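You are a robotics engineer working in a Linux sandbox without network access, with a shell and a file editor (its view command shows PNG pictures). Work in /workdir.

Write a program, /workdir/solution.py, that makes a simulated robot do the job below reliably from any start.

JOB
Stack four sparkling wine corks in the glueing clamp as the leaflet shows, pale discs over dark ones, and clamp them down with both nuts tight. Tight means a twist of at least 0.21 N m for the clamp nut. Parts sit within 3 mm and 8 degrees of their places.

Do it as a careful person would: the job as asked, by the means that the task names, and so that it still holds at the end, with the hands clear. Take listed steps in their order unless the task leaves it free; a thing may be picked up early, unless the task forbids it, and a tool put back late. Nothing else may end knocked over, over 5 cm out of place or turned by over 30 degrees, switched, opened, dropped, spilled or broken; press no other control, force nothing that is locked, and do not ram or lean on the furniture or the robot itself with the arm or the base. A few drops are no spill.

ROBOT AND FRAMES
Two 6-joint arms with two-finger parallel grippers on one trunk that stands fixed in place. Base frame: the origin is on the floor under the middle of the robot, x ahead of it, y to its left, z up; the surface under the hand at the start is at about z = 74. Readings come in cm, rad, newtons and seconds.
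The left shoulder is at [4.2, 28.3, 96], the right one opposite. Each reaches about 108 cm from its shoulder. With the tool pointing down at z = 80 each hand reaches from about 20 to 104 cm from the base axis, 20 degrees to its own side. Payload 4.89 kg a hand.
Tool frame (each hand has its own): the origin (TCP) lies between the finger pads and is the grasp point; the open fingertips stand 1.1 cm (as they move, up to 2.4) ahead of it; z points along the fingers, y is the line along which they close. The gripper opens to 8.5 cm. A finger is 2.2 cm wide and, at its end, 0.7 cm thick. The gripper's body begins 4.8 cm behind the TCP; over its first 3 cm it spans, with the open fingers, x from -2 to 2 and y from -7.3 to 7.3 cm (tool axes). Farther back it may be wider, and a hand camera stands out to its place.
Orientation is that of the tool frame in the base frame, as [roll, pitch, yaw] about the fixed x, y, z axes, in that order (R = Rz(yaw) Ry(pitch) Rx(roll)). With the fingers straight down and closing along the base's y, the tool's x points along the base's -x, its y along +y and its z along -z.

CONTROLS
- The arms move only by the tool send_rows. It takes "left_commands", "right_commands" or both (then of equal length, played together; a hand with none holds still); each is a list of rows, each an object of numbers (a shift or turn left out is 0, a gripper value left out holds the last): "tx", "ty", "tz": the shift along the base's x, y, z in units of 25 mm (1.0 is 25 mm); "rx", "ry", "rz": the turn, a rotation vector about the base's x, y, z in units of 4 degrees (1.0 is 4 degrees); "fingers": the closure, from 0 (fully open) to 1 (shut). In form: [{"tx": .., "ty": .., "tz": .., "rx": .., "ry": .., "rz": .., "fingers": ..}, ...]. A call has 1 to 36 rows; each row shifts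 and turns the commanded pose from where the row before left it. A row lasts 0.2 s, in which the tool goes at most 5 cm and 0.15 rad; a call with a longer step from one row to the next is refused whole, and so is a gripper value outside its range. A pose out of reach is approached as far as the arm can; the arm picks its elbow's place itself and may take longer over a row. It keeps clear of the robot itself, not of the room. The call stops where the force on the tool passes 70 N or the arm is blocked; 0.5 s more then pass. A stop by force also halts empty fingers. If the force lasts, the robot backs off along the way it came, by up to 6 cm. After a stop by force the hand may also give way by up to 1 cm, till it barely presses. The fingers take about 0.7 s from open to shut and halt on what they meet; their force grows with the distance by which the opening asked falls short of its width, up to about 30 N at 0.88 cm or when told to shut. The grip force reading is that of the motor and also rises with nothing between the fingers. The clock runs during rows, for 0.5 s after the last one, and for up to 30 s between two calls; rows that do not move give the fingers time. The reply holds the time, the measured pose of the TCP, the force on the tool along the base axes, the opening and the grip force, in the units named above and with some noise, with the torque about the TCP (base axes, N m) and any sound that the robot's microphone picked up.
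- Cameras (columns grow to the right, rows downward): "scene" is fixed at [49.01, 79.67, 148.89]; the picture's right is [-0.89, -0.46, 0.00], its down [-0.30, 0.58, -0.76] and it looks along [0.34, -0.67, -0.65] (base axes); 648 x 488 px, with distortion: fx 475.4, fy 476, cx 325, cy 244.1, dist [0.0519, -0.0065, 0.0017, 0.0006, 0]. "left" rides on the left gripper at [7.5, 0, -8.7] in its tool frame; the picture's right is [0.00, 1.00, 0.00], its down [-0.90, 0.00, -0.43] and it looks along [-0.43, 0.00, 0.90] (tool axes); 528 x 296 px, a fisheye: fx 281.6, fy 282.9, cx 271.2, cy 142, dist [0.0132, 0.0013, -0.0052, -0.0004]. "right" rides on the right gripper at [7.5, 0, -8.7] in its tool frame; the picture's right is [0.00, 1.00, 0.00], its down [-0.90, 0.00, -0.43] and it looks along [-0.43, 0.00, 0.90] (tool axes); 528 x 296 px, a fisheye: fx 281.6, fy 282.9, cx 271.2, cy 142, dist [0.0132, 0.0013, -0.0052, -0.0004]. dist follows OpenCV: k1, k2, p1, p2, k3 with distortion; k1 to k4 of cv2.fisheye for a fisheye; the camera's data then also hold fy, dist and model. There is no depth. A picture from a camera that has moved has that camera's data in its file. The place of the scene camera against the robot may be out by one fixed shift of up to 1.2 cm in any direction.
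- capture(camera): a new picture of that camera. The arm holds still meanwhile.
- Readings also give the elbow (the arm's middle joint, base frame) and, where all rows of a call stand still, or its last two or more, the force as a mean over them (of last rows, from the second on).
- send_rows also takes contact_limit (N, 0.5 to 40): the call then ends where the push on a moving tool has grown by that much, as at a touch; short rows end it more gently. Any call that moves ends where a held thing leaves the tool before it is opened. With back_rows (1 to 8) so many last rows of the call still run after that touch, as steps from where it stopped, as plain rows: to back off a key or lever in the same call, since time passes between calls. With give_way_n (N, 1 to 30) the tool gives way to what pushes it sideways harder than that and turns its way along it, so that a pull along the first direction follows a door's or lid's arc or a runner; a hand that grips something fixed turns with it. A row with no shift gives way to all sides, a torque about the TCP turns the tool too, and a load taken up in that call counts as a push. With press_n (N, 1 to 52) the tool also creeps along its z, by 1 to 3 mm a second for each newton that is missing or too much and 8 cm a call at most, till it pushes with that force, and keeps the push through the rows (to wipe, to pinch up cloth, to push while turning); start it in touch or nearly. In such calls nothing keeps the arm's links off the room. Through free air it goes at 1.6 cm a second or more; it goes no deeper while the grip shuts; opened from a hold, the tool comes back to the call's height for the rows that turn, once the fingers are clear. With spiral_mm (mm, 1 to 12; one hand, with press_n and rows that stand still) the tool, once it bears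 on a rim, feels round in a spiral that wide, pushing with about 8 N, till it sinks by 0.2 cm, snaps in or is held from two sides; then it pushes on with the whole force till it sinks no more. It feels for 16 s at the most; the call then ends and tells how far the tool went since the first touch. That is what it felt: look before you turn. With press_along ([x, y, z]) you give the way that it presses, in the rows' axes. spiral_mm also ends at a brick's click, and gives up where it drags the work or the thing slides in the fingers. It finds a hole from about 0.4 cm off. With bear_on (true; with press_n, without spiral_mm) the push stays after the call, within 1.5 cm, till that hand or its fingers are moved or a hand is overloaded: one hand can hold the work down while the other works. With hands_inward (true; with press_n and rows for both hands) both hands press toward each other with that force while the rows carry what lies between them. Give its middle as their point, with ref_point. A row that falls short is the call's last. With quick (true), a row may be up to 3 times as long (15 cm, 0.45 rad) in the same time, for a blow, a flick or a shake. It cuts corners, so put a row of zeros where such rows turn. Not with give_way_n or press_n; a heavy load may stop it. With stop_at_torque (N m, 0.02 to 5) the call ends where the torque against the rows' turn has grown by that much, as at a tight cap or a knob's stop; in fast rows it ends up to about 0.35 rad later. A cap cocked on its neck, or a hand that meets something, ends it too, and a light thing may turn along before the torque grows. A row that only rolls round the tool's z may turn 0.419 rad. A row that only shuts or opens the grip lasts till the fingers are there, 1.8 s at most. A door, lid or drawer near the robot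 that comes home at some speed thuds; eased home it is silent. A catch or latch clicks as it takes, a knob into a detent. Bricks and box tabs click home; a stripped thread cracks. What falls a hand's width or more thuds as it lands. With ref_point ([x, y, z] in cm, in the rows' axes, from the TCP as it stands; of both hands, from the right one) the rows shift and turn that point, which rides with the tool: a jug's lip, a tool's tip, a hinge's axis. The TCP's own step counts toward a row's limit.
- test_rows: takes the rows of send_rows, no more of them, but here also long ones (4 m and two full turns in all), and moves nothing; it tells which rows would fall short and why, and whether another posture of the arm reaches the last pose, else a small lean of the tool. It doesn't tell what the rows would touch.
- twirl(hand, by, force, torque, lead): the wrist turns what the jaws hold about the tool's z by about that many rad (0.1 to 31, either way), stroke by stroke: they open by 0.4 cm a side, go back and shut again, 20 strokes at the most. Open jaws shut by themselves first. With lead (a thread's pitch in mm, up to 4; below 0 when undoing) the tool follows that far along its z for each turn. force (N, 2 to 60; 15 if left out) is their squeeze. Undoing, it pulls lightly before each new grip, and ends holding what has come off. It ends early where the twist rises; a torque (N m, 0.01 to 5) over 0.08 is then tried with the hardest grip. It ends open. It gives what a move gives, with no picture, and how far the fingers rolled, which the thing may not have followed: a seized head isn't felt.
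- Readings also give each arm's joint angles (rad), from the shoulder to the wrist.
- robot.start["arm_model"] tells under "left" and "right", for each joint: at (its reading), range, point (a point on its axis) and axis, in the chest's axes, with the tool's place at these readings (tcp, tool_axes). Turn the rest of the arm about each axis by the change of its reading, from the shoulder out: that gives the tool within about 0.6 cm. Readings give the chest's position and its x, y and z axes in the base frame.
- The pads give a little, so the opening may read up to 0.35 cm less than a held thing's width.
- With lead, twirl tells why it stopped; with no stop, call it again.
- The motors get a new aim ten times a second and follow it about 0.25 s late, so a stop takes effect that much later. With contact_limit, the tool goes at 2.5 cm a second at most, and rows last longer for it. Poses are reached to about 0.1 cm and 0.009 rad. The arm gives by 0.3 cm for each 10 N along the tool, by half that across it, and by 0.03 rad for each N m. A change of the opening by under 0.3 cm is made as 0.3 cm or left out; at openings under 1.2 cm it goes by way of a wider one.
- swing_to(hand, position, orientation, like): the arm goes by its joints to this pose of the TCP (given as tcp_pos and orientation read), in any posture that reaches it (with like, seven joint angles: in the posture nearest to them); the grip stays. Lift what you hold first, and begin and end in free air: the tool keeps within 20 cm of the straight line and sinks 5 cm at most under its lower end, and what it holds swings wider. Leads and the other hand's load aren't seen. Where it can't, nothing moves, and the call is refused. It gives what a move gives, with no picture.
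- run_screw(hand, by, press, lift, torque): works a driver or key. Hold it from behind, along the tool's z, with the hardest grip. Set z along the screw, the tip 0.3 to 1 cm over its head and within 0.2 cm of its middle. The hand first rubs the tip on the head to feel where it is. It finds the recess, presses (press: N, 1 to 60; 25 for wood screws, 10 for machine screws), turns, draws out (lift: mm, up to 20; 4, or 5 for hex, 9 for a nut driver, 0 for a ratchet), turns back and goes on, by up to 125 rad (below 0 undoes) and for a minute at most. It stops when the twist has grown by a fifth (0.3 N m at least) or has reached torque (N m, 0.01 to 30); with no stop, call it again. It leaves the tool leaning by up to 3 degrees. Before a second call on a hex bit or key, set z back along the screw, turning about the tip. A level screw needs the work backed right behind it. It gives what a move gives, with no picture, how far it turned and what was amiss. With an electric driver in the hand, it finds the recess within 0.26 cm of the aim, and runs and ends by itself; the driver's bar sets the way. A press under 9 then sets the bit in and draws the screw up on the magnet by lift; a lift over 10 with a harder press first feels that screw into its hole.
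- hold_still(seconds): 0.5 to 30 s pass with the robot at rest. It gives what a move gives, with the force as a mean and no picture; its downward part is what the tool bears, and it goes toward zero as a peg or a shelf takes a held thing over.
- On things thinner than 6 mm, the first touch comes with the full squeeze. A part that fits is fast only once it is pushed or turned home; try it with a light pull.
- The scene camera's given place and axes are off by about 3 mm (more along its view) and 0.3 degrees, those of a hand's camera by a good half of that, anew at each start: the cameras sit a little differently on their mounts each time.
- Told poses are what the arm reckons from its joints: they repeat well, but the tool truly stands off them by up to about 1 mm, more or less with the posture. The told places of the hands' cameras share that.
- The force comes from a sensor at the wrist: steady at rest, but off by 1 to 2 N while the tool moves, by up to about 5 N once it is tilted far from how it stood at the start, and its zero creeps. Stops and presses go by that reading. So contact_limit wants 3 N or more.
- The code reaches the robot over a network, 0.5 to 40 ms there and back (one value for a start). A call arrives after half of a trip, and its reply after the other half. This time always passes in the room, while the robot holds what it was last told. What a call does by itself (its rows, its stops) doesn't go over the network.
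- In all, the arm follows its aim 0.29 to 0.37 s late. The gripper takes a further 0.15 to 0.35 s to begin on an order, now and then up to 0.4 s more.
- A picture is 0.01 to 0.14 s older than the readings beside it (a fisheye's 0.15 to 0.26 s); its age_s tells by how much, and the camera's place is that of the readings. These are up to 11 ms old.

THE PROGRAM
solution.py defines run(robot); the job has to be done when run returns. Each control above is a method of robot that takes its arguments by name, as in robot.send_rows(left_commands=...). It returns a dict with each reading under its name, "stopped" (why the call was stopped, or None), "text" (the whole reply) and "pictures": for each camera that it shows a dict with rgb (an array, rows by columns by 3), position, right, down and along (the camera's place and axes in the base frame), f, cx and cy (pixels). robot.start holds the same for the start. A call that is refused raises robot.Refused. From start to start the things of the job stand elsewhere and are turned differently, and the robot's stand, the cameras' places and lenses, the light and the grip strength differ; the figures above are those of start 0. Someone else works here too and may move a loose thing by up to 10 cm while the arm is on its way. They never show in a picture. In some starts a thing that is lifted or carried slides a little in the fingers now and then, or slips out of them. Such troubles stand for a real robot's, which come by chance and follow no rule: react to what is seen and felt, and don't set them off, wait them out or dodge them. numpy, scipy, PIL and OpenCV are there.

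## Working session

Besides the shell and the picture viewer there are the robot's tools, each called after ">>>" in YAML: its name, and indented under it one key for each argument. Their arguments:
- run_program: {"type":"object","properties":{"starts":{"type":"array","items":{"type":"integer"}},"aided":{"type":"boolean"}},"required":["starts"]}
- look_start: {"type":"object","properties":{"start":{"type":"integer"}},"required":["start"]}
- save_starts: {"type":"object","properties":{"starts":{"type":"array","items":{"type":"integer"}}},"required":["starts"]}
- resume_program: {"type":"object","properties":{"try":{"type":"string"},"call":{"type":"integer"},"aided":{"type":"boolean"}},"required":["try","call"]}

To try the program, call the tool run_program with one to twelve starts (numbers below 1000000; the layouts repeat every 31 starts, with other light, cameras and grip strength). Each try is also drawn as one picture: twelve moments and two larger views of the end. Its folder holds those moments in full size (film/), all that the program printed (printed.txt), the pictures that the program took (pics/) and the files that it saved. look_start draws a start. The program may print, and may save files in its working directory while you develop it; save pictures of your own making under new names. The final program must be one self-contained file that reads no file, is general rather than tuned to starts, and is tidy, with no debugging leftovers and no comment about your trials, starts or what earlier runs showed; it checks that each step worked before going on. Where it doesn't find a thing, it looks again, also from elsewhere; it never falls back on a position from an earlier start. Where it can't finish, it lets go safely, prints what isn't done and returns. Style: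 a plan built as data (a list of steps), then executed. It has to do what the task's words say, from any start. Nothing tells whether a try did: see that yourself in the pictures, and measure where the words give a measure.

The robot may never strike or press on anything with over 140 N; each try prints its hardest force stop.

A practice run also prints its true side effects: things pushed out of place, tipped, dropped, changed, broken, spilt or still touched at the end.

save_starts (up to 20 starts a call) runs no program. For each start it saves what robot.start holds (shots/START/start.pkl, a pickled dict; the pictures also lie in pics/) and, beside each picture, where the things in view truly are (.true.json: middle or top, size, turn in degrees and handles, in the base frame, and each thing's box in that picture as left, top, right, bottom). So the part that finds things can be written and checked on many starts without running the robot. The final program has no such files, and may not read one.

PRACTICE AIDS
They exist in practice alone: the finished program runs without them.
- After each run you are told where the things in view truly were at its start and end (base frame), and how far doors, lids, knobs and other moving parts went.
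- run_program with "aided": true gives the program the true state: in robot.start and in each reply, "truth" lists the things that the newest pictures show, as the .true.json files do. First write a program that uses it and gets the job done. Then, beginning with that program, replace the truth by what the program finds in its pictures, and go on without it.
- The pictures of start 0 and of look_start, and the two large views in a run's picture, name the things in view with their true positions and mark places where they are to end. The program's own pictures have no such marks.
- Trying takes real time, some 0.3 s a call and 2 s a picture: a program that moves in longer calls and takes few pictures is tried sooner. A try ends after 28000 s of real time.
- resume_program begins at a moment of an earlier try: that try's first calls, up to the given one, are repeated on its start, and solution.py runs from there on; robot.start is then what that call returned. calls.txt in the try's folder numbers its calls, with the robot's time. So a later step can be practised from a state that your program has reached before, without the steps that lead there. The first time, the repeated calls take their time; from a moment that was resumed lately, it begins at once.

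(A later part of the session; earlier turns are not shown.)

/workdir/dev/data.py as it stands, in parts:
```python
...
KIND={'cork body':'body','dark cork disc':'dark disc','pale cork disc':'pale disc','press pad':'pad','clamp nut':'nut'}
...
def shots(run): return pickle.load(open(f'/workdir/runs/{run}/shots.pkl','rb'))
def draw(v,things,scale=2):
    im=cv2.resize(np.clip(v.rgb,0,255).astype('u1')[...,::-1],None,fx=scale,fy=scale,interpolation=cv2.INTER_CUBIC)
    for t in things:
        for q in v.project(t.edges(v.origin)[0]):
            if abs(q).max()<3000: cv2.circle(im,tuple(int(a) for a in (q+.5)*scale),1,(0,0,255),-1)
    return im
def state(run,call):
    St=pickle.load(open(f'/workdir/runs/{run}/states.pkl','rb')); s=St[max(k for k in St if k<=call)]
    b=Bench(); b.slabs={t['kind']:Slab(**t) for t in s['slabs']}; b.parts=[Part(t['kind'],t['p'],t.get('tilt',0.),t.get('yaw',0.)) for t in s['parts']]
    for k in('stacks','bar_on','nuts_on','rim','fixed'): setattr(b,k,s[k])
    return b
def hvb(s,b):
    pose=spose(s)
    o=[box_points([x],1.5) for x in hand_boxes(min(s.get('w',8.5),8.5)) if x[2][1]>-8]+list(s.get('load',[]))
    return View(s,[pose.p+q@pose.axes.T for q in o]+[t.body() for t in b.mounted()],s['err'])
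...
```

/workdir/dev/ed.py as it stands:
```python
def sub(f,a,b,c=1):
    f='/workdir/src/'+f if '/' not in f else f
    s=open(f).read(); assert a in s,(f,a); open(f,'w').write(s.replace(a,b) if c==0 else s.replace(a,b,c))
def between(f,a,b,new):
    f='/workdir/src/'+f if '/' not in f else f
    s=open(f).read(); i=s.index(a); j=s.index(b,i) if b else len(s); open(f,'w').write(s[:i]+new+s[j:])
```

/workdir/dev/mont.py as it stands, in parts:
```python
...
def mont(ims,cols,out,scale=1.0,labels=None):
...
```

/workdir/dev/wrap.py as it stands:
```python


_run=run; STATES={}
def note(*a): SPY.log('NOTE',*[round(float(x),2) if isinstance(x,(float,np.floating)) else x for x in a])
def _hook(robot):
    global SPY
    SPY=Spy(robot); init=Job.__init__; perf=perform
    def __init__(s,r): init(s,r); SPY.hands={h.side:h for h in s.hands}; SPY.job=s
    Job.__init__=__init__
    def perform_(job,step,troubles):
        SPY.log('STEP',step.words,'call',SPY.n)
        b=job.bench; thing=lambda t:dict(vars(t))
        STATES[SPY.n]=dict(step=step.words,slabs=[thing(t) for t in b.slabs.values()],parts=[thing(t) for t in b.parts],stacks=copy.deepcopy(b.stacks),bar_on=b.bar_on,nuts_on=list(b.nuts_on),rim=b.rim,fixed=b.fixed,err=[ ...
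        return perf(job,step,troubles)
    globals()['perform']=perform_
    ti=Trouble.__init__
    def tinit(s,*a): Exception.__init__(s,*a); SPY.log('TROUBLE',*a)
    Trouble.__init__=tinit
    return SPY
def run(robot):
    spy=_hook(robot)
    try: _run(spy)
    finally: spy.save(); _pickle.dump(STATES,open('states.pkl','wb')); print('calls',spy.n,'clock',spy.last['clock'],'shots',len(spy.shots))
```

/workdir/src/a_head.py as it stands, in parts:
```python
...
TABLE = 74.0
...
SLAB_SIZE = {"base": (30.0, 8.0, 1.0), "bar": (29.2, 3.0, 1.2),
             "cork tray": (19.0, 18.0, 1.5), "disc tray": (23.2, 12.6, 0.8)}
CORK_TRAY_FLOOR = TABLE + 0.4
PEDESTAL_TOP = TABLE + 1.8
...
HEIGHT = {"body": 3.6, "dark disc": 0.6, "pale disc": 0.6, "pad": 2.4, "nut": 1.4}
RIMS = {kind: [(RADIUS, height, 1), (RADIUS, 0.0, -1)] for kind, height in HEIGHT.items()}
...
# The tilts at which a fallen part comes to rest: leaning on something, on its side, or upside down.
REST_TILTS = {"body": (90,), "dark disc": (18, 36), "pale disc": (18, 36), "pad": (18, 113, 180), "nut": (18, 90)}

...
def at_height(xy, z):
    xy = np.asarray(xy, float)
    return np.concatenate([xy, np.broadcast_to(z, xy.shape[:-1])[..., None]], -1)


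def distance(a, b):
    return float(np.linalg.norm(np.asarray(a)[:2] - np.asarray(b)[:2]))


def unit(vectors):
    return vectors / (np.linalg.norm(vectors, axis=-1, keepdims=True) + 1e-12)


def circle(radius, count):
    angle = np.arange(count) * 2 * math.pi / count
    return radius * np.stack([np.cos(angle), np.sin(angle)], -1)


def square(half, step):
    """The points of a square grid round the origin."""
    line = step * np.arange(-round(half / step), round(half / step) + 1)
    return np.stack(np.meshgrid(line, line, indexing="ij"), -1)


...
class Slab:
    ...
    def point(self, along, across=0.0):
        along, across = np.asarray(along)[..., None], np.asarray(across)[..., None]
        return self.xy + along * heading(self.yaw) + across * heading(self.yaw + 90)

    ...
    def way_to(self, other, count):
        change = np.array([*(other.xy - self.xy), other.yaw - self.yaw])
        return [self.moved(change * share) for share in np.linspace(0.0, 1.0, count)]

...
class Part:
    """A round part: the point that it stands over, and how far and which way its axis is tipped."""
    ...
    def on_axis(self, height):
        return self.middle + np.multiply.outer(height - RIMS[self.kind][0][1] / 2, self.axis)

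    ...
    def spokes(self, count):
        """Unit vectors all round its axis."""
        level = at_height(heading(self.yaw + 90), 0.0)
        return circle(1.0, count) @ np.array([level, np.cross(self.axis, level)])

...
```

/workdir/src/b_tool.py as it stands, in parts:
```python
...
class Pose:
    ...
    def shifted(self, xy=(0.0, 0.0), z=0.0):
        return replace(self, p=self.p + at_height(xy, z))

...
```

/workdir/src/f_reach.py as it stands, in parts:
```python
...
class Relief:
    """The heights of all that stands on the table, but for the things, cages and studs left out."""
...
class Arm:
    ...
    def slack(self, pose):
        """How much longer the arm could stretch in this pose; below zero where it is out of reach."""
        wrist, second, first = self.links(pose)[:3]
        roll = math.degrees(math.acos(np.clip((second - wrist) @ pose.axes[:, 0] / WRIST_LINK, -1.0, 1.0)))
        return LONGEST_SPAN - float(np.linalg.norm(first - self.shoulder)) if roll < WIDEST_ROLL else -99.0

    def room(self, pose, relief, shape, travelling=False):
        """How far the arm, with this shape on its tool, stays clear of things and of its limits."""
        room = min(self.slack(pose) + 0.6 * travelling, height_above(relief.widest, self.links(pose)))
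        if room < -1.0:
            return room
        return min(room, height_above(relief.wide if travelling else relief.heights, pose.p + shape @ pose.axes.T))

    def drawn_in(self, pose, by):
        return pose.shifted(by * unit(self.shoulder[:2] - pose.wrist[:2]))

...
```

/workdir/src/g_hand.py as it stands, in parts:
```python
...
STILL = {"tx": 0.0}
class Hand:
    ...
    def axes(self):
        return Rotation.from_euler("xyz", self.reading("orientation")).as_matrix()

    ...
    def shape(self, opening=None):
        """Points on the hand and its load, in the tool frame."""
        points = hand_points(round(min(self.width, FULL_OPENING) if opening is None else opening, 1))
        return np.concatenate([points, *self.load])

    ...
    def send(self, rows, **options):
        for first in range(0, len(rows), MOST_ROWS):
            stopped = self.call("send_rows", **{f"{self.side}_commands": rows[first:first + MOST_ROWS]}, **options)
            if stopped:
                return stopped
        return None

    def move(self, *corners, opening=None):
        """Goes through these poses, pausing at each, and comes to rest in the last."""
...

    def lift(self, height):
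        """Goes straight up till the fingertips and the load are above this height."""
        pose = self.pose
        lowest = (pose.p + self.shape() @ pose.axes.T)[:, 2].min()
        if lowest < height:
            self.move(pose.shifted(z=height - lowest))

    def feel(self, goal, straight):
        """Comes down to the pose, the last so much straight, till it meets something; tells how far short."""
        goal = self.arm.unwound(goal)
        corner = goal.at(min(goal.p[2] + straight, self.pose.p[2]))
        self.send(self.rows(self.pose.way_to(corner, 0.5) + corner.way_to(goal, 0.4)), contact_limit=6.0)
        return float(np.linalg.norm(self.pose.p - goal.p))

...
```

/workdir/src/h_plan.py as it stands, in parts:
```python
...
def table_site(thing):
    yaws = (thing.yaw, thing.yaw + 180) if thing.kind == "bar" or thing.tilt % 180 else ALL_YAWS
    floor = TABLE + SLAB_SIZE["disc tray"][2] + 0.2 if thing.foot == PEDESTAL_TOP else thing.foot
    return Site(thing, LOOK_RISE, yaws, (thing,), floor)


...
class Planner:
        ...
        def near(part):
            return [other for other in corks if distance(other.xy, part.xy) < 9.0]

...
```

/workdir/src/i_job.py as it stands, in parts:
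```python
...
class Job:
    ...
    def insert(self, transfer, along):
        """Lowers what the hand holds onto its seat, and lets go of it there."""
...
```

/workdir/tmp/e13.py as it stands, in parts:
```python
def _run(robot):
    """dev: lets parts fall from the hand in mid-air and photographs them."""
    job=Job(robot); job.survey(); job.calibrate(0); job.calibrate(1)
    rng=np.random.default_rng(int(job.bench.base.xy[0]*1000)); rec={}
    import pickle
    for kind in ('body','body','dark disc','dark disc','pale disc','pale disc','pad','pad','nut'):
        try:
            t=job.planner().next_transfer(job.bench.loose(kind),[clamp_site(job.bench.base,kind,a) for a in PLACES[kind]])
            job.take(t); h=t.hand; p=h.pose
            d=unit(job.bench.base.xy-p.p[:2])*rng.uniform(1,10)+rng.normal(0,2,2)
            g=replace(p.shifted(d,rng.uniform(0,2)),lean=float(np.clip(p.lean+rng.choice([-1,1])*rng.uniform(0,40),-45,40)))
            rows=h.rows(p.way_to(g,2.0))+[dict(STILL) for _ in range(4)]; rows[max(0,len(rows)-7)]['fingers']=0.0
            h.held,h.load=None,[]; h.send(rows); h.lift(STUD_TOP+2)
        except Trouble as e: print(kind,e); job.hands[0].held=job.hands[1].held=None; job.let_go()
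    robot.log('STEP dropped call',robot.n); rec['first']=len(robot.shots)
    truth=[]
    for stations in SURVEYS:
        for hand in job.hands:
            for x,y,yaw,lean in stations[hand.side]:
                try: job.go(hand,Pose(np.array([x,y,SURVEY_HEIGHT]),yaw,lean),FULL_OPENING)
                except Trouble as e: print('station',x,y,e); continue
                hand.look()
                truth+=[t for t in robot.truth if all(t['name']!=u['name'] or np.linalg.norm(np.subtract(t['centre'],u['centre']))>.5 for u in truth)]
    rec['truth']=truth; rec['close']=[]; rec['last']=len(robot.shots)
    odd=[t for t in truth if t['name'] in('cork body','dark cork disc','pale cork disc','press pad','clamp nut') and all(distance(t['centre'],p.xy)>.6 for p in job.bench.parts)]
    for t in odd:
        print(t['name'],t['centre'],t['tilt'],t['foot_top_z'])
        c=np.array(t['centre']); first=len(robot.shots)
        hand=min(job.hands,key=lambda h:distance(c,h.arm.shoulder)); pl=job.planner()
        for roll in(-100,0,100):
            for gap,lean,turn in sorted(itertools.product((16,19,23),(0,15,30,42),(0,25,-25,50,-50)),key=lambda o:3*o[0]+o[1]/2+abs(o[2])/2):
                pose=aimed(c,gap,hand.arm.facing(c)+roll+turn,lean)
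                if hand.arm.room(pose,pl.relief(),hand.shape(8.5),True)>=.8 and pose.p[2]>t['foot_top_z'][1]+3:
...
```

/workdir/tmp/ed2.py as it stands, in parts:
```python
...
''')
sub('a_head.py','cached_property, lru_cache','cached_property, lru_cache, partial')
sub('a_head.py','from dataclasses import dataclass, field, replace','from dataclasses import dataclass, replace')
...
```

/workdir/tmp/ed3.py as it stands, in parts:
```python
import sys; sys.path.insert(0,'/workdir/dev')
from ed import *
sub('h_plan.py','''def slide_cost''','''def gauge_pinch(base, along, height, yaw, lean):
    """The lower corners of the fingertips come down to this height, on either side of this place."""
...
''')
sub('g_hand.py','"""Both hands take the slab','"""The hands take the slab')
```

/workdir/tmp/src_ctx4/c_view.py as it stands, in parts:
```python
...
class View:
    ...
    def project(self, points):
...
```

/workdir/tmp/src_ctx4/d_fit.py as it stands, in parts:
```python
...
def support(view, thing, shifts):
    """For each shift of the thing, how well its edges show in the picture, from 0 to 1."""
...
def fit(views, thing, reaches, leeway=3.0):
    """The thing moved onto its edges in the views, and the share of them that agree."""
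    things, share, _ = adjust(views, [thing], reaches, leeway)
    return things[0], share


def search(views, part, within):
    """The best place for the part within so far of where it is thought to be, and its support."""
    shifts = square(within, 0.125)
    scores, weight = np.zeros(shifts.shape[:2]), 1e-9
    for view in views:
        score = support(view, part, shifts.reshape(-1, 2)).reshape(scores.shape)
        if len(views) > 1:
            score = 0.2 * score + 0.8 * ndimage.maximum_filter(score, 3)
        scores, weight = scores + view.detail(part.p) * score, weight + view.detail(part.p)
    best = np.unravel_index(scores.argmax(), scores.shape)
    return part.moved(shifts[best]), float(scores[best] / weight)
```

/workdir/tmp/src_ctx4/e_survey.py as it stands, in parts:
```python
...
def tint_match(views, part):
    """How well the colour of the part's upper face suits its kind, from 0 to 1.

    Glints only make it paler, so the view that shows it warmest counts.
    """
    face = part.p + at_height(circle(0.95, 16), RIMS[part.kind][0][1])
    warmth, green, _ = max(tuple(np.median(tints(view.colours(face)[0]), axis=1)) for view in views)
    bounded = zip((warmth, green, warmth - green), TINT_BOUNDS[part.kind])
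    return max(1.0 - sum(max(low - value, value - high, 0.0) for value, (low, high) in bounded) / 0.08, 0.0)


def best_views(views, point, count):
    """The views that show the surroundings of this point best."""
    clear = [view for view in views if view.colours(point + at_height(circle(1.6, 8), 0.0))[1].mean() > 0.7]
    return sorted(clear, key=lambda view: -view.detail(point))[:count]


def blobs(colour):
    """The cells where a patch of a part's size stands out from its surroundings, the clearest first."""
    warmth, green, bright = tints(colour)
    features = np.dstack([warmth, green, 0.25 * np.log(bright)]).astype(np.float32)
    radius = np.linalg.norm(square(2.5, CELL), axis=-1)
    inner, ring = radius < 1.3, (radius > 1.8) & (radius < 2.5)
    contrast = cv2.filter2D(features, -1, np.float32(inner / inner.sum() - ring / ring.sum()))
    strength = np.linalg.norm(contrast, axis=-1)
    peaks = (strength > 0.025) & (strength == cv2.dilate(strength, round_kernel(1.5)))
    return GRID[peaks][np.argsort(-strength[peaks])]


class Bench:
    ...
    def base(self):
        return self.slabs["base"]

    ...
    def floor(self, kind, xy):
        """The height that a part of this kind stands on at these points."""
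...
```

```bash
cd /workdir && cat > tmp/ed4.py <<'EOF'
import sys; sys.path.insert(0,'/workdir/dev')
from ed import *
between('g_hand.py','    def lift','    def feel','''    def lift(self, height):
        """Goes up till the fingertips and the load are above this height, straight as far as the arm reaches."""
        pose = self.pose
        goal = pose.shifted(z=height - (pose.p + self.shape() @ pose.axes.T)[:, 2].min())
        if goal.p[2] > pose.p[2]:
            self.send(self.rows(pose.way_to(goal, 4.0)))
            self.move(self.arm.drawn_in(goal, np.clip(0.5 - self.arm.slack(goal), 0.0, 4.0)))

''')
sub('/workdir/tmp/e13.py','''            d=unit(job.bench.base.xy-p.p[:2])*rng.uniform(1,10)+rng.normal(0,2,2)
            g=replace(p.shifted(d,rng.uniform(0,2)),lean=float(np.clip(p.lean+rng.choice([-1,1])*rng.uniform(0,40),-45,40)))
            rows=h.rows(p.way_to(g,2.0))+[dict(STILL) for _ in range(4)]; rows[max(0,len(rows)-7)]['fingers']=0.0
''','''            rel=Relief(job.bench); sh=np.concatenate([h.shape(),h.shape(8.5)])
            for k in range(200):
                d=unit(job.bench.base.xy-p.p[:2])*rng.uniform(0,14)+rng.normal(0,3,2)
                g=replace(p.shifted(d,rng.uniform(0,2)),lean=float(np.clip(p.lean+rng.choice([-1,1])*rng.uniform(0 if 'disc' in kind or k>100 else 40,70),-56,45)))
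                if 64<g.p[0] and (k>100 or 'disc' in kind or abs(g.lean-p.lean)>38) and all(h.arm.room(q,rel,sh)>.5 for q in p.way_to(g,2.0)): break
            rows=h.rows(p.way_to(g,2.0))+[dict(STILL) for _ in range(4)]; rows[max(0,len(rows)-5)]['fingers']=0.0
''')
sub('/workdir/tmp/e13.py',"('body','body','dark disc','dark disc','pale disc','pale disc','pad','pad','nut')","('pad','pad','nut','dark disc','pale disc','body','body')")
sub('/workdir/tmp/e13.py',"all(distance(t['centre'],p.xy)>.6 for p in job.bench.parts)]","(t['tilt']>3 or all(distance(t['centre'],p.xy)>.9 for p in job.bench.parts))]")
EOF
python3 tmp/ed4.py; sh dev/build.sh dev/spy.py dev/wrap.py tmp/e13.py
```

```text
(no output)
```

>>> run_program:
  starts: [17,18,20,25,4,5]
  aided: true

```text
start 17: the program ran to its end; ended at 326 s after 165 calls; force stops 0; side effects: none; picture: runs/023_start17/film.png
truly, at the start (base frame, cm): clamp base middle [87.7, 3.6, 79.5], turned 88.0 degrees; cork body middle [75.4, 37.6, 76.2], turned -117.0 degrees; dark cork disc middle [78.0, -15.4, 76.1], turned -96.0 degrees; pale cork disc middle [71.6, -14.8, 76.1], turned -96.0 degrees; press pad middle [75.4, 9.8, 75.2], turned -28.0 degrees; cork body middle [78.6, 44.0, 76.2], turned -117.0 degrees; dark cork disc middle [77.4, -21.0, 76.1], turned -96.0 degrees; pale cork disc middle [71.0, -20.4, 76.1], turned -96.0 degrees; press pad middle [63.4, -23.4, 75.2], turned 100.0 degrees; cork body middle [69.3, 40.7, 76.2], turned -117.0 degrees; dark cork disc middle [76.9, -26.6, 76.1], turned -96.0 degrees; pale cork disc middle [70.5, -26.0, 76.1], turned -96.0 degrees; press pad middle [97.2, -1.3, 75.2], turned 144.0 degrees; cork body middle [72.6, 47.1, 76.2],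 turned -117.0 degrees; dark cork disc middle [76.3, -32.2, 76.1], turned -96.0 degrees; pale cork disc middle [70.0, -31.5, 76.1], turned -96.0 degrees
truly, at the end (base frame, cm): clamp base middle [87.7, 3.6, 79.5], turned 88.0 degrees; cork body middle [75.4, 37.6, 76.2], turned -117.0 degrees; dark cork disc middle [77.5, -10.7, 74.3], turned -103.0 degrees; pale cork disc middle [72.3, -12.2, 75.3], turned -90.0 degrees; press pad middle [80.5, 4.8, 75.2], turned -7.0 degrees; cork body middle [81.7, 33.4, 75.5], turned 177.0 degrees; dark cork disc middle [77.4, -21.0, 76.1], turned -95.0 degrees; pale cork disc middle [81.4, -33.4, 74.3], turned -25.0 degrees; press pad middle [68.3, -19.1, 76.2], turned 95.0 degrees; cork body middle [69.3, 40.8, 76.2], turned -118.0 degrees; dark cork disc middle [76.8, -26.6, 76.1], turned -95.0 degrees; pale cork disc middle [70.5, -26.0, 76.1], turned -95.0 degrees; press pad middle [97.2, -1.3, 75.2], turned 144.0 degrees; cork body middle [69.6, 37.4, 75.9], turned 172.0 degrees; dark cork disc middle [76.2, -32.3, 76.1], turned -97.0 degrees; pale cork disc middle [69.9, -31.6, 76.1], turned -95.0 degrees
dark cork disc [77.5, -10.7, 74.3] 0 [74.0, 74.6]
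pale cork disc [72.3, -12.2, 75.3] 0 [75.0, 75.6]
press pad [80.5, 4.8, 75.2] 118 [73.1, 77.3]
cork body [81.7, 33.4, 75.5] 90 [73.6, 77.5]
pale cork disc [81.4, -33.4, 74.3] 180 [74.0, 74.6]
press pad [68.3, -19.1, 76.2] 0 [75.0, 77.4]
cork body [69.6, 37.4, 75.9] 90 [73.8, 78.1]
calls 165 clock 325.6 shots 56

start 18: the program ran to its end; ended at 326 s after 161 calls; force stops 0; side effects: none; picture: runs/023_start18/film.png
truly, at the start (base frame, cm): clamp base middle [85.7, 9.8, 79.5], turned -124.0 degrees; cork body middle [80.0, 43.7, 76.2], turned -70.0 degrees; dark cork disc middle [73.7, -13.4, 76.1], turned -96.0 degrees; pale cork disc middle [67.3, -12.7, 76.1], turned -96.0 degrees; press pad middle [64.9, -39.5, 75.2], turned -146.0 degrees; cork body middle [77.5, 50.5, 76.2], turned -70.0 degrees; dark cork disc middle [73.1, -18.9, 76.1], turned -96.0 degrees; pale cork disc middle [66.8, -18.3, 76.1], turned -96.0 degrees; press pad middle [91.4, -15.0, 75.2], turned 62.0 degrees; cork body middle [73.6, 41.4, 76.2], turned -70.0 degrees; dark cork disc middle [72.6, -24.5, 76.1], turned -96.0 degrees; pale cork disc middle [66.2, -23.8, 76.1], turned -96.0 degrees; press pad middle [84.6, -15.7, 75.2], turned 66.0 degrees; cork body middle [71.1, 48.1, 76.2], turned -70.0 degrees; dark cork disc middle [72.0, -30.1, 76.1], turned -96.0 degrees; pale cork disc middle [65.6, -29.4, 76.1], turned -96.0 degrees
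truly, at the end (base frame, cm): clamp base middle [85.7, 9.8, 79.5], turned -124.0 degrees; cork body middle [89.8, 32.9, 75.5], turned -23.0 degrees; dark cork disc middle [76.8, -4.8, 74.3], turned -100.0 degrees; pale cork disc middle [67.4, -10.1, 75.3], turned -102.0 degrees; press pad middle [64.9, -39.5, 75.2], turned -146.0 degrees; cork body middle [74.0, 50.6, 75.9], turned 165.0 degrees; dark cork disc middle [73.1, -18.9, 76.1], turned -96.0 degrees; pale cork disc middle [66.8, -18.3, 76.1], turned -96.0 degrees; press pad middle [92.4, -15.3, 75.2], turned 61.0 degrees; cork body middle [73.6, 41.4, 76.2], turned -70.0 degrees; dark cork disc middle [72.5, -24.5, 76.1], turned -96.0 degrees; pale cork disc middle [66.2, -23.8, 76.1], turned -96.0 degrees; press pad middle [89.8, -14.9, 75.7], turned 80.0 degrees; cork body middle [71.1, 48.1, 76.2], turned -70.0 degrees; dark cork disc middle [72.0, -30.1, 76.1], turned -96.0 degrees; pale cork disc middle [65.6, -29.4, 76.1], turned -96.0 degrees
pad the fingers did not shut on the pad
cork body [89.8, 32.9, 75.5] 90 [73.6, 77.5]
dark cork disc [76.8, -4.8, 74.3] 0 [74.0, 74.6]
pale cork disc [67.4, -10.1, 75.3] 0 [75.0, 75.6]
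cork body [74.0, 50.6, 75.9] 90 [74.4, 77.5]
press pad [92.4, -15.3, 75.2] 0 [74.0, 76.4]
press pad [89.8, -14.9, 75.7] 25 [74.0, 77.4]
calls 161 clock 326.0 shots 54

start 20: the program ran to its end; ended at 337 s after 170 calls; force stops 0; side effects: none; picture: runs/023_start20/film.png
truly, at the start (base frame, cm): clamp base middle [83.2, 8.2, 79.5], turned -90.0 degrees; cork body middle [79.7, 44.9, 76.2], turned -61.0 degrees; dark cork disc middle [87.7, -16.5, 76.1], turned -120.0 degrees; pale cork disc middle [82.2, -13.3, 76.1], turned -120.0 degrees; press pad middle [93.3, 5.1, 75.2], turned 104.0 degrees; cork body middle [76.2, 51.2, 76.2], turned -61.0 degrees; dark cork disc middle [84.9, -21.3, 76.1], turned -120.0 degrees; pale cork disc middle [79.3, -18.1, 76.1], turned -120.0 degrees; press pad middle [91.7, 16.9, 75.2], turned -132.0 degrees; cork body middle [73.7, 41.6, 76.2], turned -61.0 degrees; dark cork disc middle [82.1, -26.2, 76.1], turned -120.0 degrees; pale cork disc middle [76.5, -22.9, 76.1], turned -120.0 degrees; press pad middle [98.7, -6.1, 75.2], turned 59.0 degrees; cork body middle [70.3, 47.9, 76.2], turned -61.0 degrees; dark cork disc middle [79.3, -31.0, 76.1], turned -120.0 degrees; pale cork disc middle [73.7, -27.8, 76.1], turned -120.0 degrees
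truly, at the end (base frame, cm): clamp base middle [83.2, 8.2, 79.5], turned -90.0 degrees; cork body middle [80.4, 45.4, 76.2], turned -59.0 degrees; dark cork disc middle [79.7, -15.7, 75.3], turned -114.0 degrees; pale cork disc middle [81.4, -13.7, 76.4], turned -99.0 degrees; press pad middle [101.5, 4.5, 75.2], turned 178.0 degrees; cork body middle [78.7, 50.4, 75.9], turned -2.0 degrees; dark cork disc middle [84.9, -21.3, 76.1], turned -120.0 degrees; pale cork disc middle [79.3, -18.1, 76.1], turned -120.0 degrees; press pad middle [97.0, -12.8, 75.2], turned -166.0 degrees; cork body middle [72.5, 41.4, 76.2], turned -58.0 degrees; dark cork disc middle [82.1, -26.2, 76.1], turned -120.0 degrees; pale cork disc middle [76.5, -22.9, 76.1], turned -120.0 degrees; press pad middle [98.7, -6.1, 75.2], turned 59.0 degrees; cork body middle [77.6, 40.6, 75.9], turned 1.0 degrees; dark cork disc middle [79.3, -31.0, 76.1], turned -120.0 degrees; pale cork disc middle [73.7, -27.8, 76.1], turned -120.0 degrees
pale disc the pale disc is not where it was
cork body [80.4, 45.4, 76.2] 0 [74.4, 78.0]
dark cork disc [79.7, -15.7, 75.3] 0 [75.0, 75.6]
pale cork disc [81.4, -13.7, 76.4] 57 [74.6, 78.3]
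press pad [101.5, 4.5, 75.2] 0 [74.0, 76.4]
cork body [78.7, 50.4, 75.9] 90 [73.8, 78.1]
press pad [97.0, -12.8, 75.2] 0 [74.0, 76.4]
cork body [72.5, 41.4, 76.2] 0 [74.4, 78.0]
cork body [77.6, 40.6, 75.9] 90 [74.0, 77.8]
calls 170 clock 336.9 shots 59

start 25: the program ran to its end; ended at 333 s after 165 calls; force stops 0; side effects: none; picture: runs/023_start25/film.png
truly, at the start (base frame, cm): clamp base middle [91.0, 5.4, 79.5], turned -83.0 degrees; cork body middle [75.0, 40.0, 76.2], turned -108.0 degrees; dark cork disc middle [82.2, -19.2, 76.1], turned -105.0 degrees; pale cork disc middle [76.0, -17.6, 76.1], turned -105.0 degrees; press pad middle [100.3, -17.0, 75.2], turned -4.0 degrees; cork body middle [77.2, 46.9, 76.2], turned -108.0 degrees; dark cork disc middle [80.8, -24.7, 76.1], turned -105.0 degrees; pale cork disc middle [74.6, -23.0, 76.1], turned -105.0 degrees; press pad middle [63.4, -27.1, 75.2], turned 114.0 degrees; cork body middle [68.5, 42.1, 76.2], turned -108.0 degrees; dark cork disc middle [79.4, -30.1, 76.1], turned -105.0 degrees; pale cork disc middle [73.2, -28.5, 76.1], turned -105.0 degrees; press pad middle [90.7, -31.1, 75.2], turned 62.0 degrees; cork body middle [70.7, 49.0, 76.2], turned -108.0 degrees; dark cork disc middle [77.9, -35.5, 76.1], turned -105.0 degrees; pale cork disc middle [71.8, -33.9, 76.1], turned -105.0 degrees
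truly, at the end (base frame, cm): clamp base middle [91.0, 5.4, 79.5], turned -83.0 degrees; cork body middle [74.7, 40.2, 76.2], turned -106.0 degrees; dark cork disc middle [82.2, -19.2, 76.1], turned -105.0 degrees; pale cork disc middle [78.0, -13.1, 74.3], turned -134.0 degrees; press pad middle [100.3, -17.0, 75.2], turned -4.0 degrees; cork body middle [75.7, 36.9, 75.9], turned -151.0 degrees; dark cork disc middle [80.7, -24.5, 76.1], turned -107.0 degrees; pale cork disc middle [74.6, -23.0, 76.1], turned -105.0 degrees; press pad middle [69.3, -26.2, 75.2], turned -102.0 degrees; cork body middle [68.5, 42.1, 76.2], turned -108.0 degrees; dark cork disc middle [82.6, -27.0, 75.3], turned -121.0 degrees; pale cork disc middle [73.2, -28.5, 76.1], turned -105.0 degrees; press pad middle [90.7, -31.1, 75.2], turned 62.0 degrees; cork body middle [76.6, 50.0, 75.9], turned -68.0 degrees; dark cork disc middle [78.0, -35.5, 76.1], turned -105.0 degrees; pale cork disc middle [71.8, -33.9, 76.1], turned -105.0 degrees
cork body [74.7, 40.2, 76.2] 0 [74.4, 78.0]
pale cork disc [78.0, -13.1, 74.3] 0 [74.0, 74.6]
cork body [75.7, 36.9, 75.9] 90 [73.9, 78.0]
press pad [69.3, -26.2, 75.2] 118 [72.7, 77.6]
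dark cork disc [82.6, -27.0, 75.3] 0 [75.0, 75.6]
cork body [76.6, 50.0, 75.9] 90 [73.8, 78.1]
calls 165 clock 333.1 shots 54

start 4: the program ran to its end; ended at 314 s after 155 calls; force stops 0; side effects: none; picture: runs/023_start4/film.png
truly, at the start (base frame, cm): clamp base middle [81.8, 6.5, 79.5], turned -86.0 degrees; cork body middle [82.8, 41.7, 76.2], turned -102.0 degrees; dark cork disc middle [74.4, -14.9, 76.1], turned -77.0 degrees; pale cork disc middle [68.2, -16.3, 76.1], turned -77.0 degrees; press pad middle [86.1, -30.9, 75.2], turned 78.0 degrees; cork body middle [84.3, 48.7, 76.2], turned -102.0 degrees; dark cork disc middle [75.6, -20.4, 76.1], turned -77.0 degrees; pale cork disc middle [69.4, -21.8, 76.1], turned -77.0 degrees; press pad middle [98.8, -2.2, 75.2], turned 7.0 degrees; cork body middle [76.2, 43.0, 76.2], turned -102.0 degrees; dark cork disc middle [76.8, -25.9, 76.1], turned -77.0 degrees; pale cork disc middle [70.6, -27.2, 76.1], turned -77.0 degrees; press pad middle [94.6, 8.2, 75.2], turned 13.0 degrees; cork body middle [77.6, 50.1, 76.2], turned -102.0 degrees; dark cork disc middle [78.0, -31.3, 76.1], turned -77.0 degrees; pale cork disc middle [71.8, -32.7, 76.1], turned -77.0 degrees
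truly, at the end (base frame, cm): clamp base middle [81.8, 6.5, 79.5], turned -86.0 degrees; cork body middle [82.8, 41.9, 76.2], turned -102.0 degrees; dark cork disc middle [72.9, -6.6, 74.3], turned -67.0 degrees; pale cork disc middle [71.4, -15.6, 75.3], turned -69.0 degrees; press pad middle [86.1, -30.9, 75.2], turned 78.0 degrees; cork body middle [79.6, 33.2, 75.5], turned -171.0 degrees; dark cork disc middle [75.6, -20.4, 76.1], turned -77.0 degrees; pale cork disc middle [69.4, -21.8, 76.1], turned -77.0 degrees; press pad middle [98.8, -2.2, 75.2], turned 7.0 degrees; cork body middle [76.2, 43.0, 76.2], turned -102.0 degrees; dark cork disc middle [76.8, -25.9, 76.1], turned -77.0 degrees; pale cork disc middle [70.6, -27.2, 76.1], turned -77.0 degrees; press pad middle [88.1, 7.9, 75.2], turned 93.0 degrees; cork body middle [85.3, 39.9, 75.9], turned 161.0 degrees; dark cork disc middle [78.0, -31.3, 76.1], turned -77.0 degrees; pale cork disc middle [71.8, -32.7, 76.1], turned -77.0 degrees
dark cork disc [72.9, -6.6, 74.3] 0 [74.0, 74.6]
pale cork disc [71.4, -15.6, 75.3] 0 [75.0, 75.6]
cork body [79.6, 33.2, 75.5] 90 [73.5, 77.6]
press pad [88.1, 7.9, 75.2] 118 [72.8, 77.6]
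cork body [85.3, 39.9, 75.9] 90 [74.0, 77.8]
calls 155 clock 314.4 shots 51

start 5: the program ran to its end; ended at 317 s after 160 calls; force stops 0; side effects: none; picture: runs/023_start5/film.png
truly, at the start (base frame, cm): clamp base middle [81.9, 12.0, 79.5], turned 78.0 degrees; cork body middle [85.5, 42.4, 76.2], turned -108.0 degrees; dark cork disc middle [88.4, -10.2, 76.1], turned -87.0 degrees; pale cork disc middle [82.0, -10.5, 76.1], turned -87.0 degrees; press pad middle [69.7, -20.4, 75.2], turned 107.0 degrees; cork body middle [87.8, 49.2, 76.2], turned -108.0 degrees; dark cork disc middle [88.6, -15.8, 76.1], turned -87.0 degrees; pale cork disc middle [82.3, -16.1, 76.1], turned -87.0 degrees; press pad middle [92.7, 8.7, 75.2], turned -146.0 degrees; cork body middle [79.0, 44.5, 76.2], turned -108.0 degrees; dark cork disc middle [88.9, -21.4, 76.1], turned -87.0 degrees; pale cork disc middle [82.5, -21.7, 76.1], turned -87.0 degrees; press pad middle [99.5, -15.6, 75.2], turned 177.0 degrees; cork body middle [81.3, 51.4, 76.2], turned -108.0 degrees; dark cork disc middle [89.2, -27.0, 76.1], turned -87.0 degrees; pale cork disc middle [82.8, -27.3, 76.1], turned -87.0 degrees
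truly, at the end (base frame, cm): clamp base middle [81.9, 12.0, 79.5], turned 78.0 degrees; cork body middle [85.4, 42.5, 76.2], turned -108.0 degrees; dark cork disc middle [88.1, -12.7, 75.3], turned -89.0 degrees; pale cork disc middle [83.4, -8.3, 75.3], turned -107.0 degrees; press pad middle [68.5, -23.0, 75.2], turned 98.0 degrees; cork body middle [77.3, 49.5, 75.9], turned -18.0 degrees; dark cork disc middle [88.6, -15.8, 76.1], turned -87.0 degrees; pale cork disc middle [82.3, -16.1, 76.1], turned -87.0 degrees; press pad middle [86.6, 4.3, 75.2], turned -49.0 degrees; cork body middle [79.1, 44.5, 76.2], turned -108.0 degrees; dark cork disc middle [88.9, -21.4, 76.1], turned -87.0 degrees; pale cork disc middle [82.5, -21.7, 76.1], turned -87.0 degrees; press pad middle [99.5, -15.6, 75.2], turned 177.0 degrees; cork body middle [83.5, 51.5, 75.9], turned -53.0 degrees; dark cork disc middle [89.2, -27.0, 76.1], turned -87.0 degrees; pale cork disc middle [82.8, -27.3, 76.1], turned -87.0 degrees
dark cork disc [88.1, -12.7, 75.3] 0 [75.0, 75.6]
pale cork disc [83.4, -8.3, 75.3] 0 [75.0, 75.6]
press pad [68.5, -23.0, 75.2] 0 [74.0, 76.4]
cork body [77.3, 49.5, 75.9] 90 [74.0, 77.8]
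press pad [86.6, 4.3, 75.2] 118 [72.8, 77.6]
cork body [83.5, 51.5, 75.9] 90 [74.4, 77.5]
calls 160 clock 317.5 shots 54
```

```bash
cd /workdir
cat > tmp/ed5.py <<'EOF'
import sys; sys.path.insert(0,'/workdir/dev')
from ed import *
sub('a_head.py','"disc tray": (23.2, 12.6, 0.8)','"disc tray": (23.2, 12.6, 1.0)')
sub('a_head.py','''REST_TILTS = {"body": (90,), "dark disc": (18, 36), "pale disc": (18, 36), "pad": (18, 113, 180), "nut": (18, 90)}''',
'''REST_TILTS = {"body": (20, 90), "dark disc": (20, 38, 56), "pale disc": (20, 38, 56), "pad": (22, 118, 180),
              "nut": (22, 90)}''')
sub('h_plan.py','floor = TABLE + SLAB_SIZE["disc tray"][2] + 0.2 if','floor = TABLE + SLAB_SIZE["disc tray"][2] if')
sub('d_fit.py','''def search(views, part, within):
    """The best place for the part within so far of where it is thought to be, and its support."""
    shifts = square(within, 0.125)''','''def search(views, part, within, step=0.125):
    """The best place for the part within so far of where it is thought to be, and its support."""
    shifts = square(within, step)''')
sub('e_survey.py','''    face = part.p + at_height(circle(0.95, 16), RIMS[part.kind][0][1])
''','''    face = part.on_axis(RIMS[part.kind][0][1]) + 0.95 * part.spokes(16)
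    face = face if part.tilt < 60 else part.middle + at_height(circle(0.4, 16), 0.0)
''')
sub('e_survey.py','''def blobs(''','''def rest_poses(kind, point):
    """The ways in which a part of this kind can lie at this point."""
    for tilt in (0, *REST_TILTS[kind]):
        yaws = range(0, 180, 15) if tilt == 90 else range(0, 360, 20 if tilt > 90 else 30) if tilt % 180 else (0,)
        yield from (Part(kind, point, tilt, yaw) for yaw in yaws)


def identify(views, parts, within):
    """Of these ways for a part to lie, the one that suits the views best, and how sure that is."""
    rough = sorted((search(views, part, within, 0.25) for part in parts), key=lambda pair: -pair[1])
    found = [search(views, fit(views, part, (4, 2))[0], 0.125) for part, _ in rough[:6]]
    return max(((part, sureness * tint_match(views, part)) for part, sureness in found),
               key=lambda pair: pair[1] + 0.03 * (not pair[0].tilt))


def blobs(''')
EOF
python3 tmp/ed5.py; sh dev/build.sh; cat > dev/tfall.py <<'EOF'
import sys; sys.path.insert(0,'dev')
from data import *
RUNS=['023_start17','023_start18','023_start20','023_start25','023_start4','023_start5','022_start22']
def load(run):
    rec=pickle.load(open(f'runs/{run}/rec.pkl','rb')); S=shots(run); b=state(run,0); return rec,S,b
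if __name__=='__main__':
  ims=[]
  for run in sys.argv[1:] or RUNS:
    rec,S,b=load(run); far=[hvb(s,b) for s in S[rec['first']:rec['first']+7]]
    for t,i,j in rec['close']:
        kind=KIND[t['name']]; c=np.array(t['centre']); near=[hvb(s,b) for s in S[i:j]]
        fl=float(b.floor(kind,c[None,:2])[0]); 
        if fl==PEDESTAL_TOP: fl=75.
        pt=at_height(c[:2],fl); out=f"{run[9:]:2} {kind:9} t{t['tilt']:<3} n{len(near)} "
        for vs in (best_views(far,pt,3),near):
            if not vs: out+='| none '; continue
            t0=time.time(); up=search(vs,Part(kind,pt),1.5); p,s=identify(vs,rest_poses(kind,pt),1.25)
            out+=f"| up {up[1]:.2f} best t{p.tilt:<3} y{p.yaw%360:3.0f} {s:.2f} tint {tint_match(vs,p):.1f} d{distance(p.on_axis(HEIGHT[kind]/2),c):.2f} {time.time()-t0:.1f}s "
        print(out,flush=True)
        if near and t['tilt']%180:
            v=near[len(near)//2]; q=(v.project(c)*2).astype(int); im=np.pad(draw(v,[p]),((80,80),(80,80),(0,0))); ims.append(im[q[1]:q[1]+160,q[0]:q[0]+160])
  mont(ims,7,'tmp/p.png',1.0)
EOF
python3 dev/tfall.py
```

```text
17 dark disc t0   n3 | up 0.85 best t0   y  0 0.85 tint 1.0 d0.08 0.3s | up 0.84 best t0   y306 0.84 tint 1.0 d0.14 0.4s 
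17 pale disc t0   n3 | up 0.67 best t38  y207 0.80 tint 1.0 d0.21 0.2s | up 0.45 best t20  y157 0.67 tint 1.0 d0.33 0.3s 
17 pad       t118 n3 | up 0.49 best t0   y352 0.49 tint 1.0 d0.36 0.4s | up 0.32 best t118 y 78 0.37 tint 1.0 d0.12 0.4s 
17 body      t90  n3 | up 0.41 best t90  y 86 0.70 tint 1.0 d0.11 0.3s | up 0.36 best t90  y 87 0.73 tint 1.0 d0.05 0.3s 
17 pale disc t180 n2 | up 0.90 best t0   y  1 0.89 tint 1.0 d0.28 0.3s | up 0.85 best t0   y331 0.78 tint 0.9 d0.16 0.2s 
17 pad       t0   n3 | up 0.64 best t180 y331 0.73 tint 1.0 d0.05 0.3s | up 0.40 best t180 y 15 0.58 tint 1.0 d0.09 0.4s 
17 body      t90  n3 | up 0.36 best t90  y 81 0.50 tint 1.0 d0.22 0.2s | up 0.28 best t90  y 81 0.57 tint 1.0 d0.05 0.3s 
18 body      t90  n3 | up 0.38 best t90  y 68 0.67 tint 1.0 d0.12 0.3s | up 0.33 best t90  y 69 0.71 tint 1.0 d0.09 0.3s 
18 dark disc t0   n3 | up 0.85 best t0   y360 0.86 tint 1.0 d0.11 0.3s | up 0.86 best t0   y359 0.87 tint 1.0 d0.07 0.3s 
18 pale disc t0   n3 | up 0.66 best t20  y 98 0.79 tint 1.0 d0.17 0.2s | up 0.45 best t20  y133 0.68 tint 1.0 d0.12 0.3s 
18 body      t90  n3 | up 0.36 best t90  y 75 0.54 tint 1.0 d0.11 0.1s | up 0.33 best t90  y 75 0.58 tint 1.0 d0.06 0.3s 
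18 pad       t0   n3 | up 0.48 best t0   y  0 0.45 tint 1.0 d0.05 0.4s | up 0.55 best t0   y  0 0.56 tint 1.0 d0.06 0.4s 
18 pad       t25  n3 | up 0.64 best t22  y181 0.70 tint 1.0 d0.03 0.4s | up 0.38 best t22  y165 0.54 tint 1.0 d0.11 0.4s 
20 body      t0   n3 | up 0.76 best t0   y358 0.77 tint 1.0 d0.09 0.3s | up 0.78 best t0   y  0 0.78 tint 1.0 d0.01 0.3s 
20 dark disc t0   n3 | up 0.53 best t0   y  0 0.53 tint 1.0 d0.20 0.3s | up 0.60 best t0   y358 0.61 tint 1.0 d0.09 0.3s 
20 pale disc t57  n3 | up 0.52 best t38  y219 0.75 tint 1.0 d0.26 0.3s | up 0.36 best t56  y226 0.56 tint 0.8 d0.04 0.3s 
20 pad       t0   n2 | up 0.61 best t0   y322 0.61 tint 1.0 d0.07 0.4s | up 0.46 best t0   y 14 0.47 tint 1.0 d0.33 0.3s 
20 body      t90  n3 | up 0.47 best t90  y 82 0.56 tint 1.0 d0.31 0.1s | up 0.36 best t90  y 89 0.70 tint 1.0 d0.08 0.3s 
20 pad       t0   n3 | up 0.58 best t0   y313 0.59 tint 1.0 d0.03 0.4s | up 0.58 best t0   y  2 0.59 tint 1.0 d0.14 0.4s 
20 body      t0   n3 | up 0.74 best t0   y360 0.74 tint 1.0 d0.11 0.2s | up 0.74 best t0   y  2 0.74 tint 1.0 d0.02 0.3s 
20 body      t90  n3 | up 0.45 best t90  y 92 0.67 tint 1.0 d0.13 0.3s | up 0.34 best t90  y 91 0.67 tint 1.0 d0.03 0.3s 
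25 body      t0   n3 | up 0.69 best t0   y357 0.69 tint 1.0 d0.08 0.2s | up 0.67 best t0   y  1 0.71 tint 1.0 d0.07 0.3s 
25 pale disc t0   n3 | up 0.90 best t0   y360 0.90 tint 1.0 d0.10 0.3s | up 0.86 best t0   y 49 0.87 tint 1.0 d0.04 0.4s 
25 body      t90  n3 | up 0.40 best t90  y118 0.56 tint 1.0 d0.08 0.2s | up 0.30 best t90  y120 0.58 tint 1.0 d0.01 0.3s 
25 pad       t118 n3 | up 0.33 best t118 y162 0.39 tint 1.0 d0.88 0.3s | up 0.37 best t118 y 17 0.45 tint 1.0 d0.05 0.4s 
25 dark disc t0   n3 | up 0.64 best t0   y  1 0.64 tint 1.0 d0.18 0.4s | up 0.76 best t0   y348 0.76 tint 1.0 d0.07 0.4s 
25 body      t90  n3 | up 0.53 best t90  y 22 0.70 tint 1.0 d0.03 0.1s | up 0.32 best t90  y 24 0.66 tint 1.0 d0.05 0.3s 
4  dark disc t0   n3 | up 0.86 best t0   y359 0.86 tint 1.0 d0.11 0.3s | up 0.85 best t0   y359 0.86 tint 1.0 d0.05 0.4s 
4  pale disc t0   n3 | up 0.93 best t0   y  0 0.93 tint 1.0 d0.11 0.2s | up 0.88 best t0   y  0 0.82 tint 0.9 d0.02 0.3s 
4  body      t90  n3 | up 0.46 best t90  y 99 0.78 tint 1.0 d0.21 0.3s | up 0.37 best t90  y100 0.78 tint 1.0 d0.11 0.3s 
4  pad       t118 n3 | up 0.48 best t118 y321 0.49 tint 1.0 d0.44 0.4s | up 0.40 best t118 y322 0.38 tint 1.0 d0.22 0.4s 
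4  body      t90  n3 | up 0.45 best t90  y 71 0.54 tint 1.0 d0.13 0.3s | up 0.40 best t90  y 72 0.67 tint 1.0 d0.09 0.3s 
5  dark disc t0   n3 | up 0.74 best t0   y359 0.74 tint 1.0 d0.16 0.3s | up 0.72 best t0   y360 0.73 tint 1.0 d0.09 0.3s 
5  pale disc t0   n3 | up 0.87 best t0   y360 0.86 tint 1.0 d0.08 0.3s | up 0.88 best t0   y359 0.87 tint 1.0 d0.04 0.3s 
5  pad       t0   n3 | up 0.64 best t0   y  1 0.65 tint 1.0 d0.14 0.3s | up 0.63 best t0   y  1 0.63 tint 1.0 d0.07 0.4s 
5  body      t90  n3 | up 0.43 best t90  y 70 0.67 tint 1.0 d0.16 0.1s | up 0.31 best t90  y 72 0.67 tint 1.0 d0.14 0.3s 
5  pad       t118 n3 | up 0.35 best t118 y 72 0.41 tint 1.0 d0.27 0.4s | up 0.31 best t118 y 72 0.35 tint 1.0 d0.16 0.4s 
5  body      t90  n3 | up 0.45 best t90  y 78 0.69 tint 1.0 d0.14 0.2s | up 0.32 best t90  y 78 0.64 tint 1.0 d0.12 0.3s 
22 dark disc t0   n3 | up 0.78 best t0   y359 0.78 tint 1.0 d0.29 0.4s | up 0.82 best t0   y328 0.81 tint 1.0 d0.16 0.5s 
22 pale disc t0   n3 | up 0.90 best t0   y 23 0.90 tint 1.0 d0.22 0.3s | up 0.87 best t0   y359 0.87 tint 1.0 d0.13 0.4s 
22 pad       t0   n3 | up 0.65 best t0   y337 0.64 tint 1.0 d0.17 0.4s | up 0.49 best t0   y348 0.48 tint 1.0 d0.22 0.4s 
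22 body      t0   n3 | up 0.70 best t0   y358 0.69 tint 1.0 d0.27 0.3s | up 0.72 best t0   y355 0.71 tint 1.0 d0.23 0.3s 
22 dark disc t18  n3 | up 0.76 best t0   y  1 0.76 tint 1.0 d0.27 0.3s | up 0.65 best t20  y273 0.79 tint 1.0 d0.16 0.4s 
22 pale disc t21  n3 | up 0.82 best t20  y129 0.89 tint 1.0 d0.15 0.2s | up 0.63 best t20  y117 0.81 tint 1.0 d0.15 0.4s 
22 body      t0   n3 | up 0.71 best t0   y  1 0.71 tint 1.0 d0.26 0.4s | up 0.76 best t0   y355 0.77 tint 1.0 d0.17 0.3s 
22 body      t0   n3 | up 0.78 best t0   y360 0.79 tint 1.0 d0.26 0.1s | up 0.75 best t0   y359 0.75 tint 1.0 d0.20 0.3s 
```

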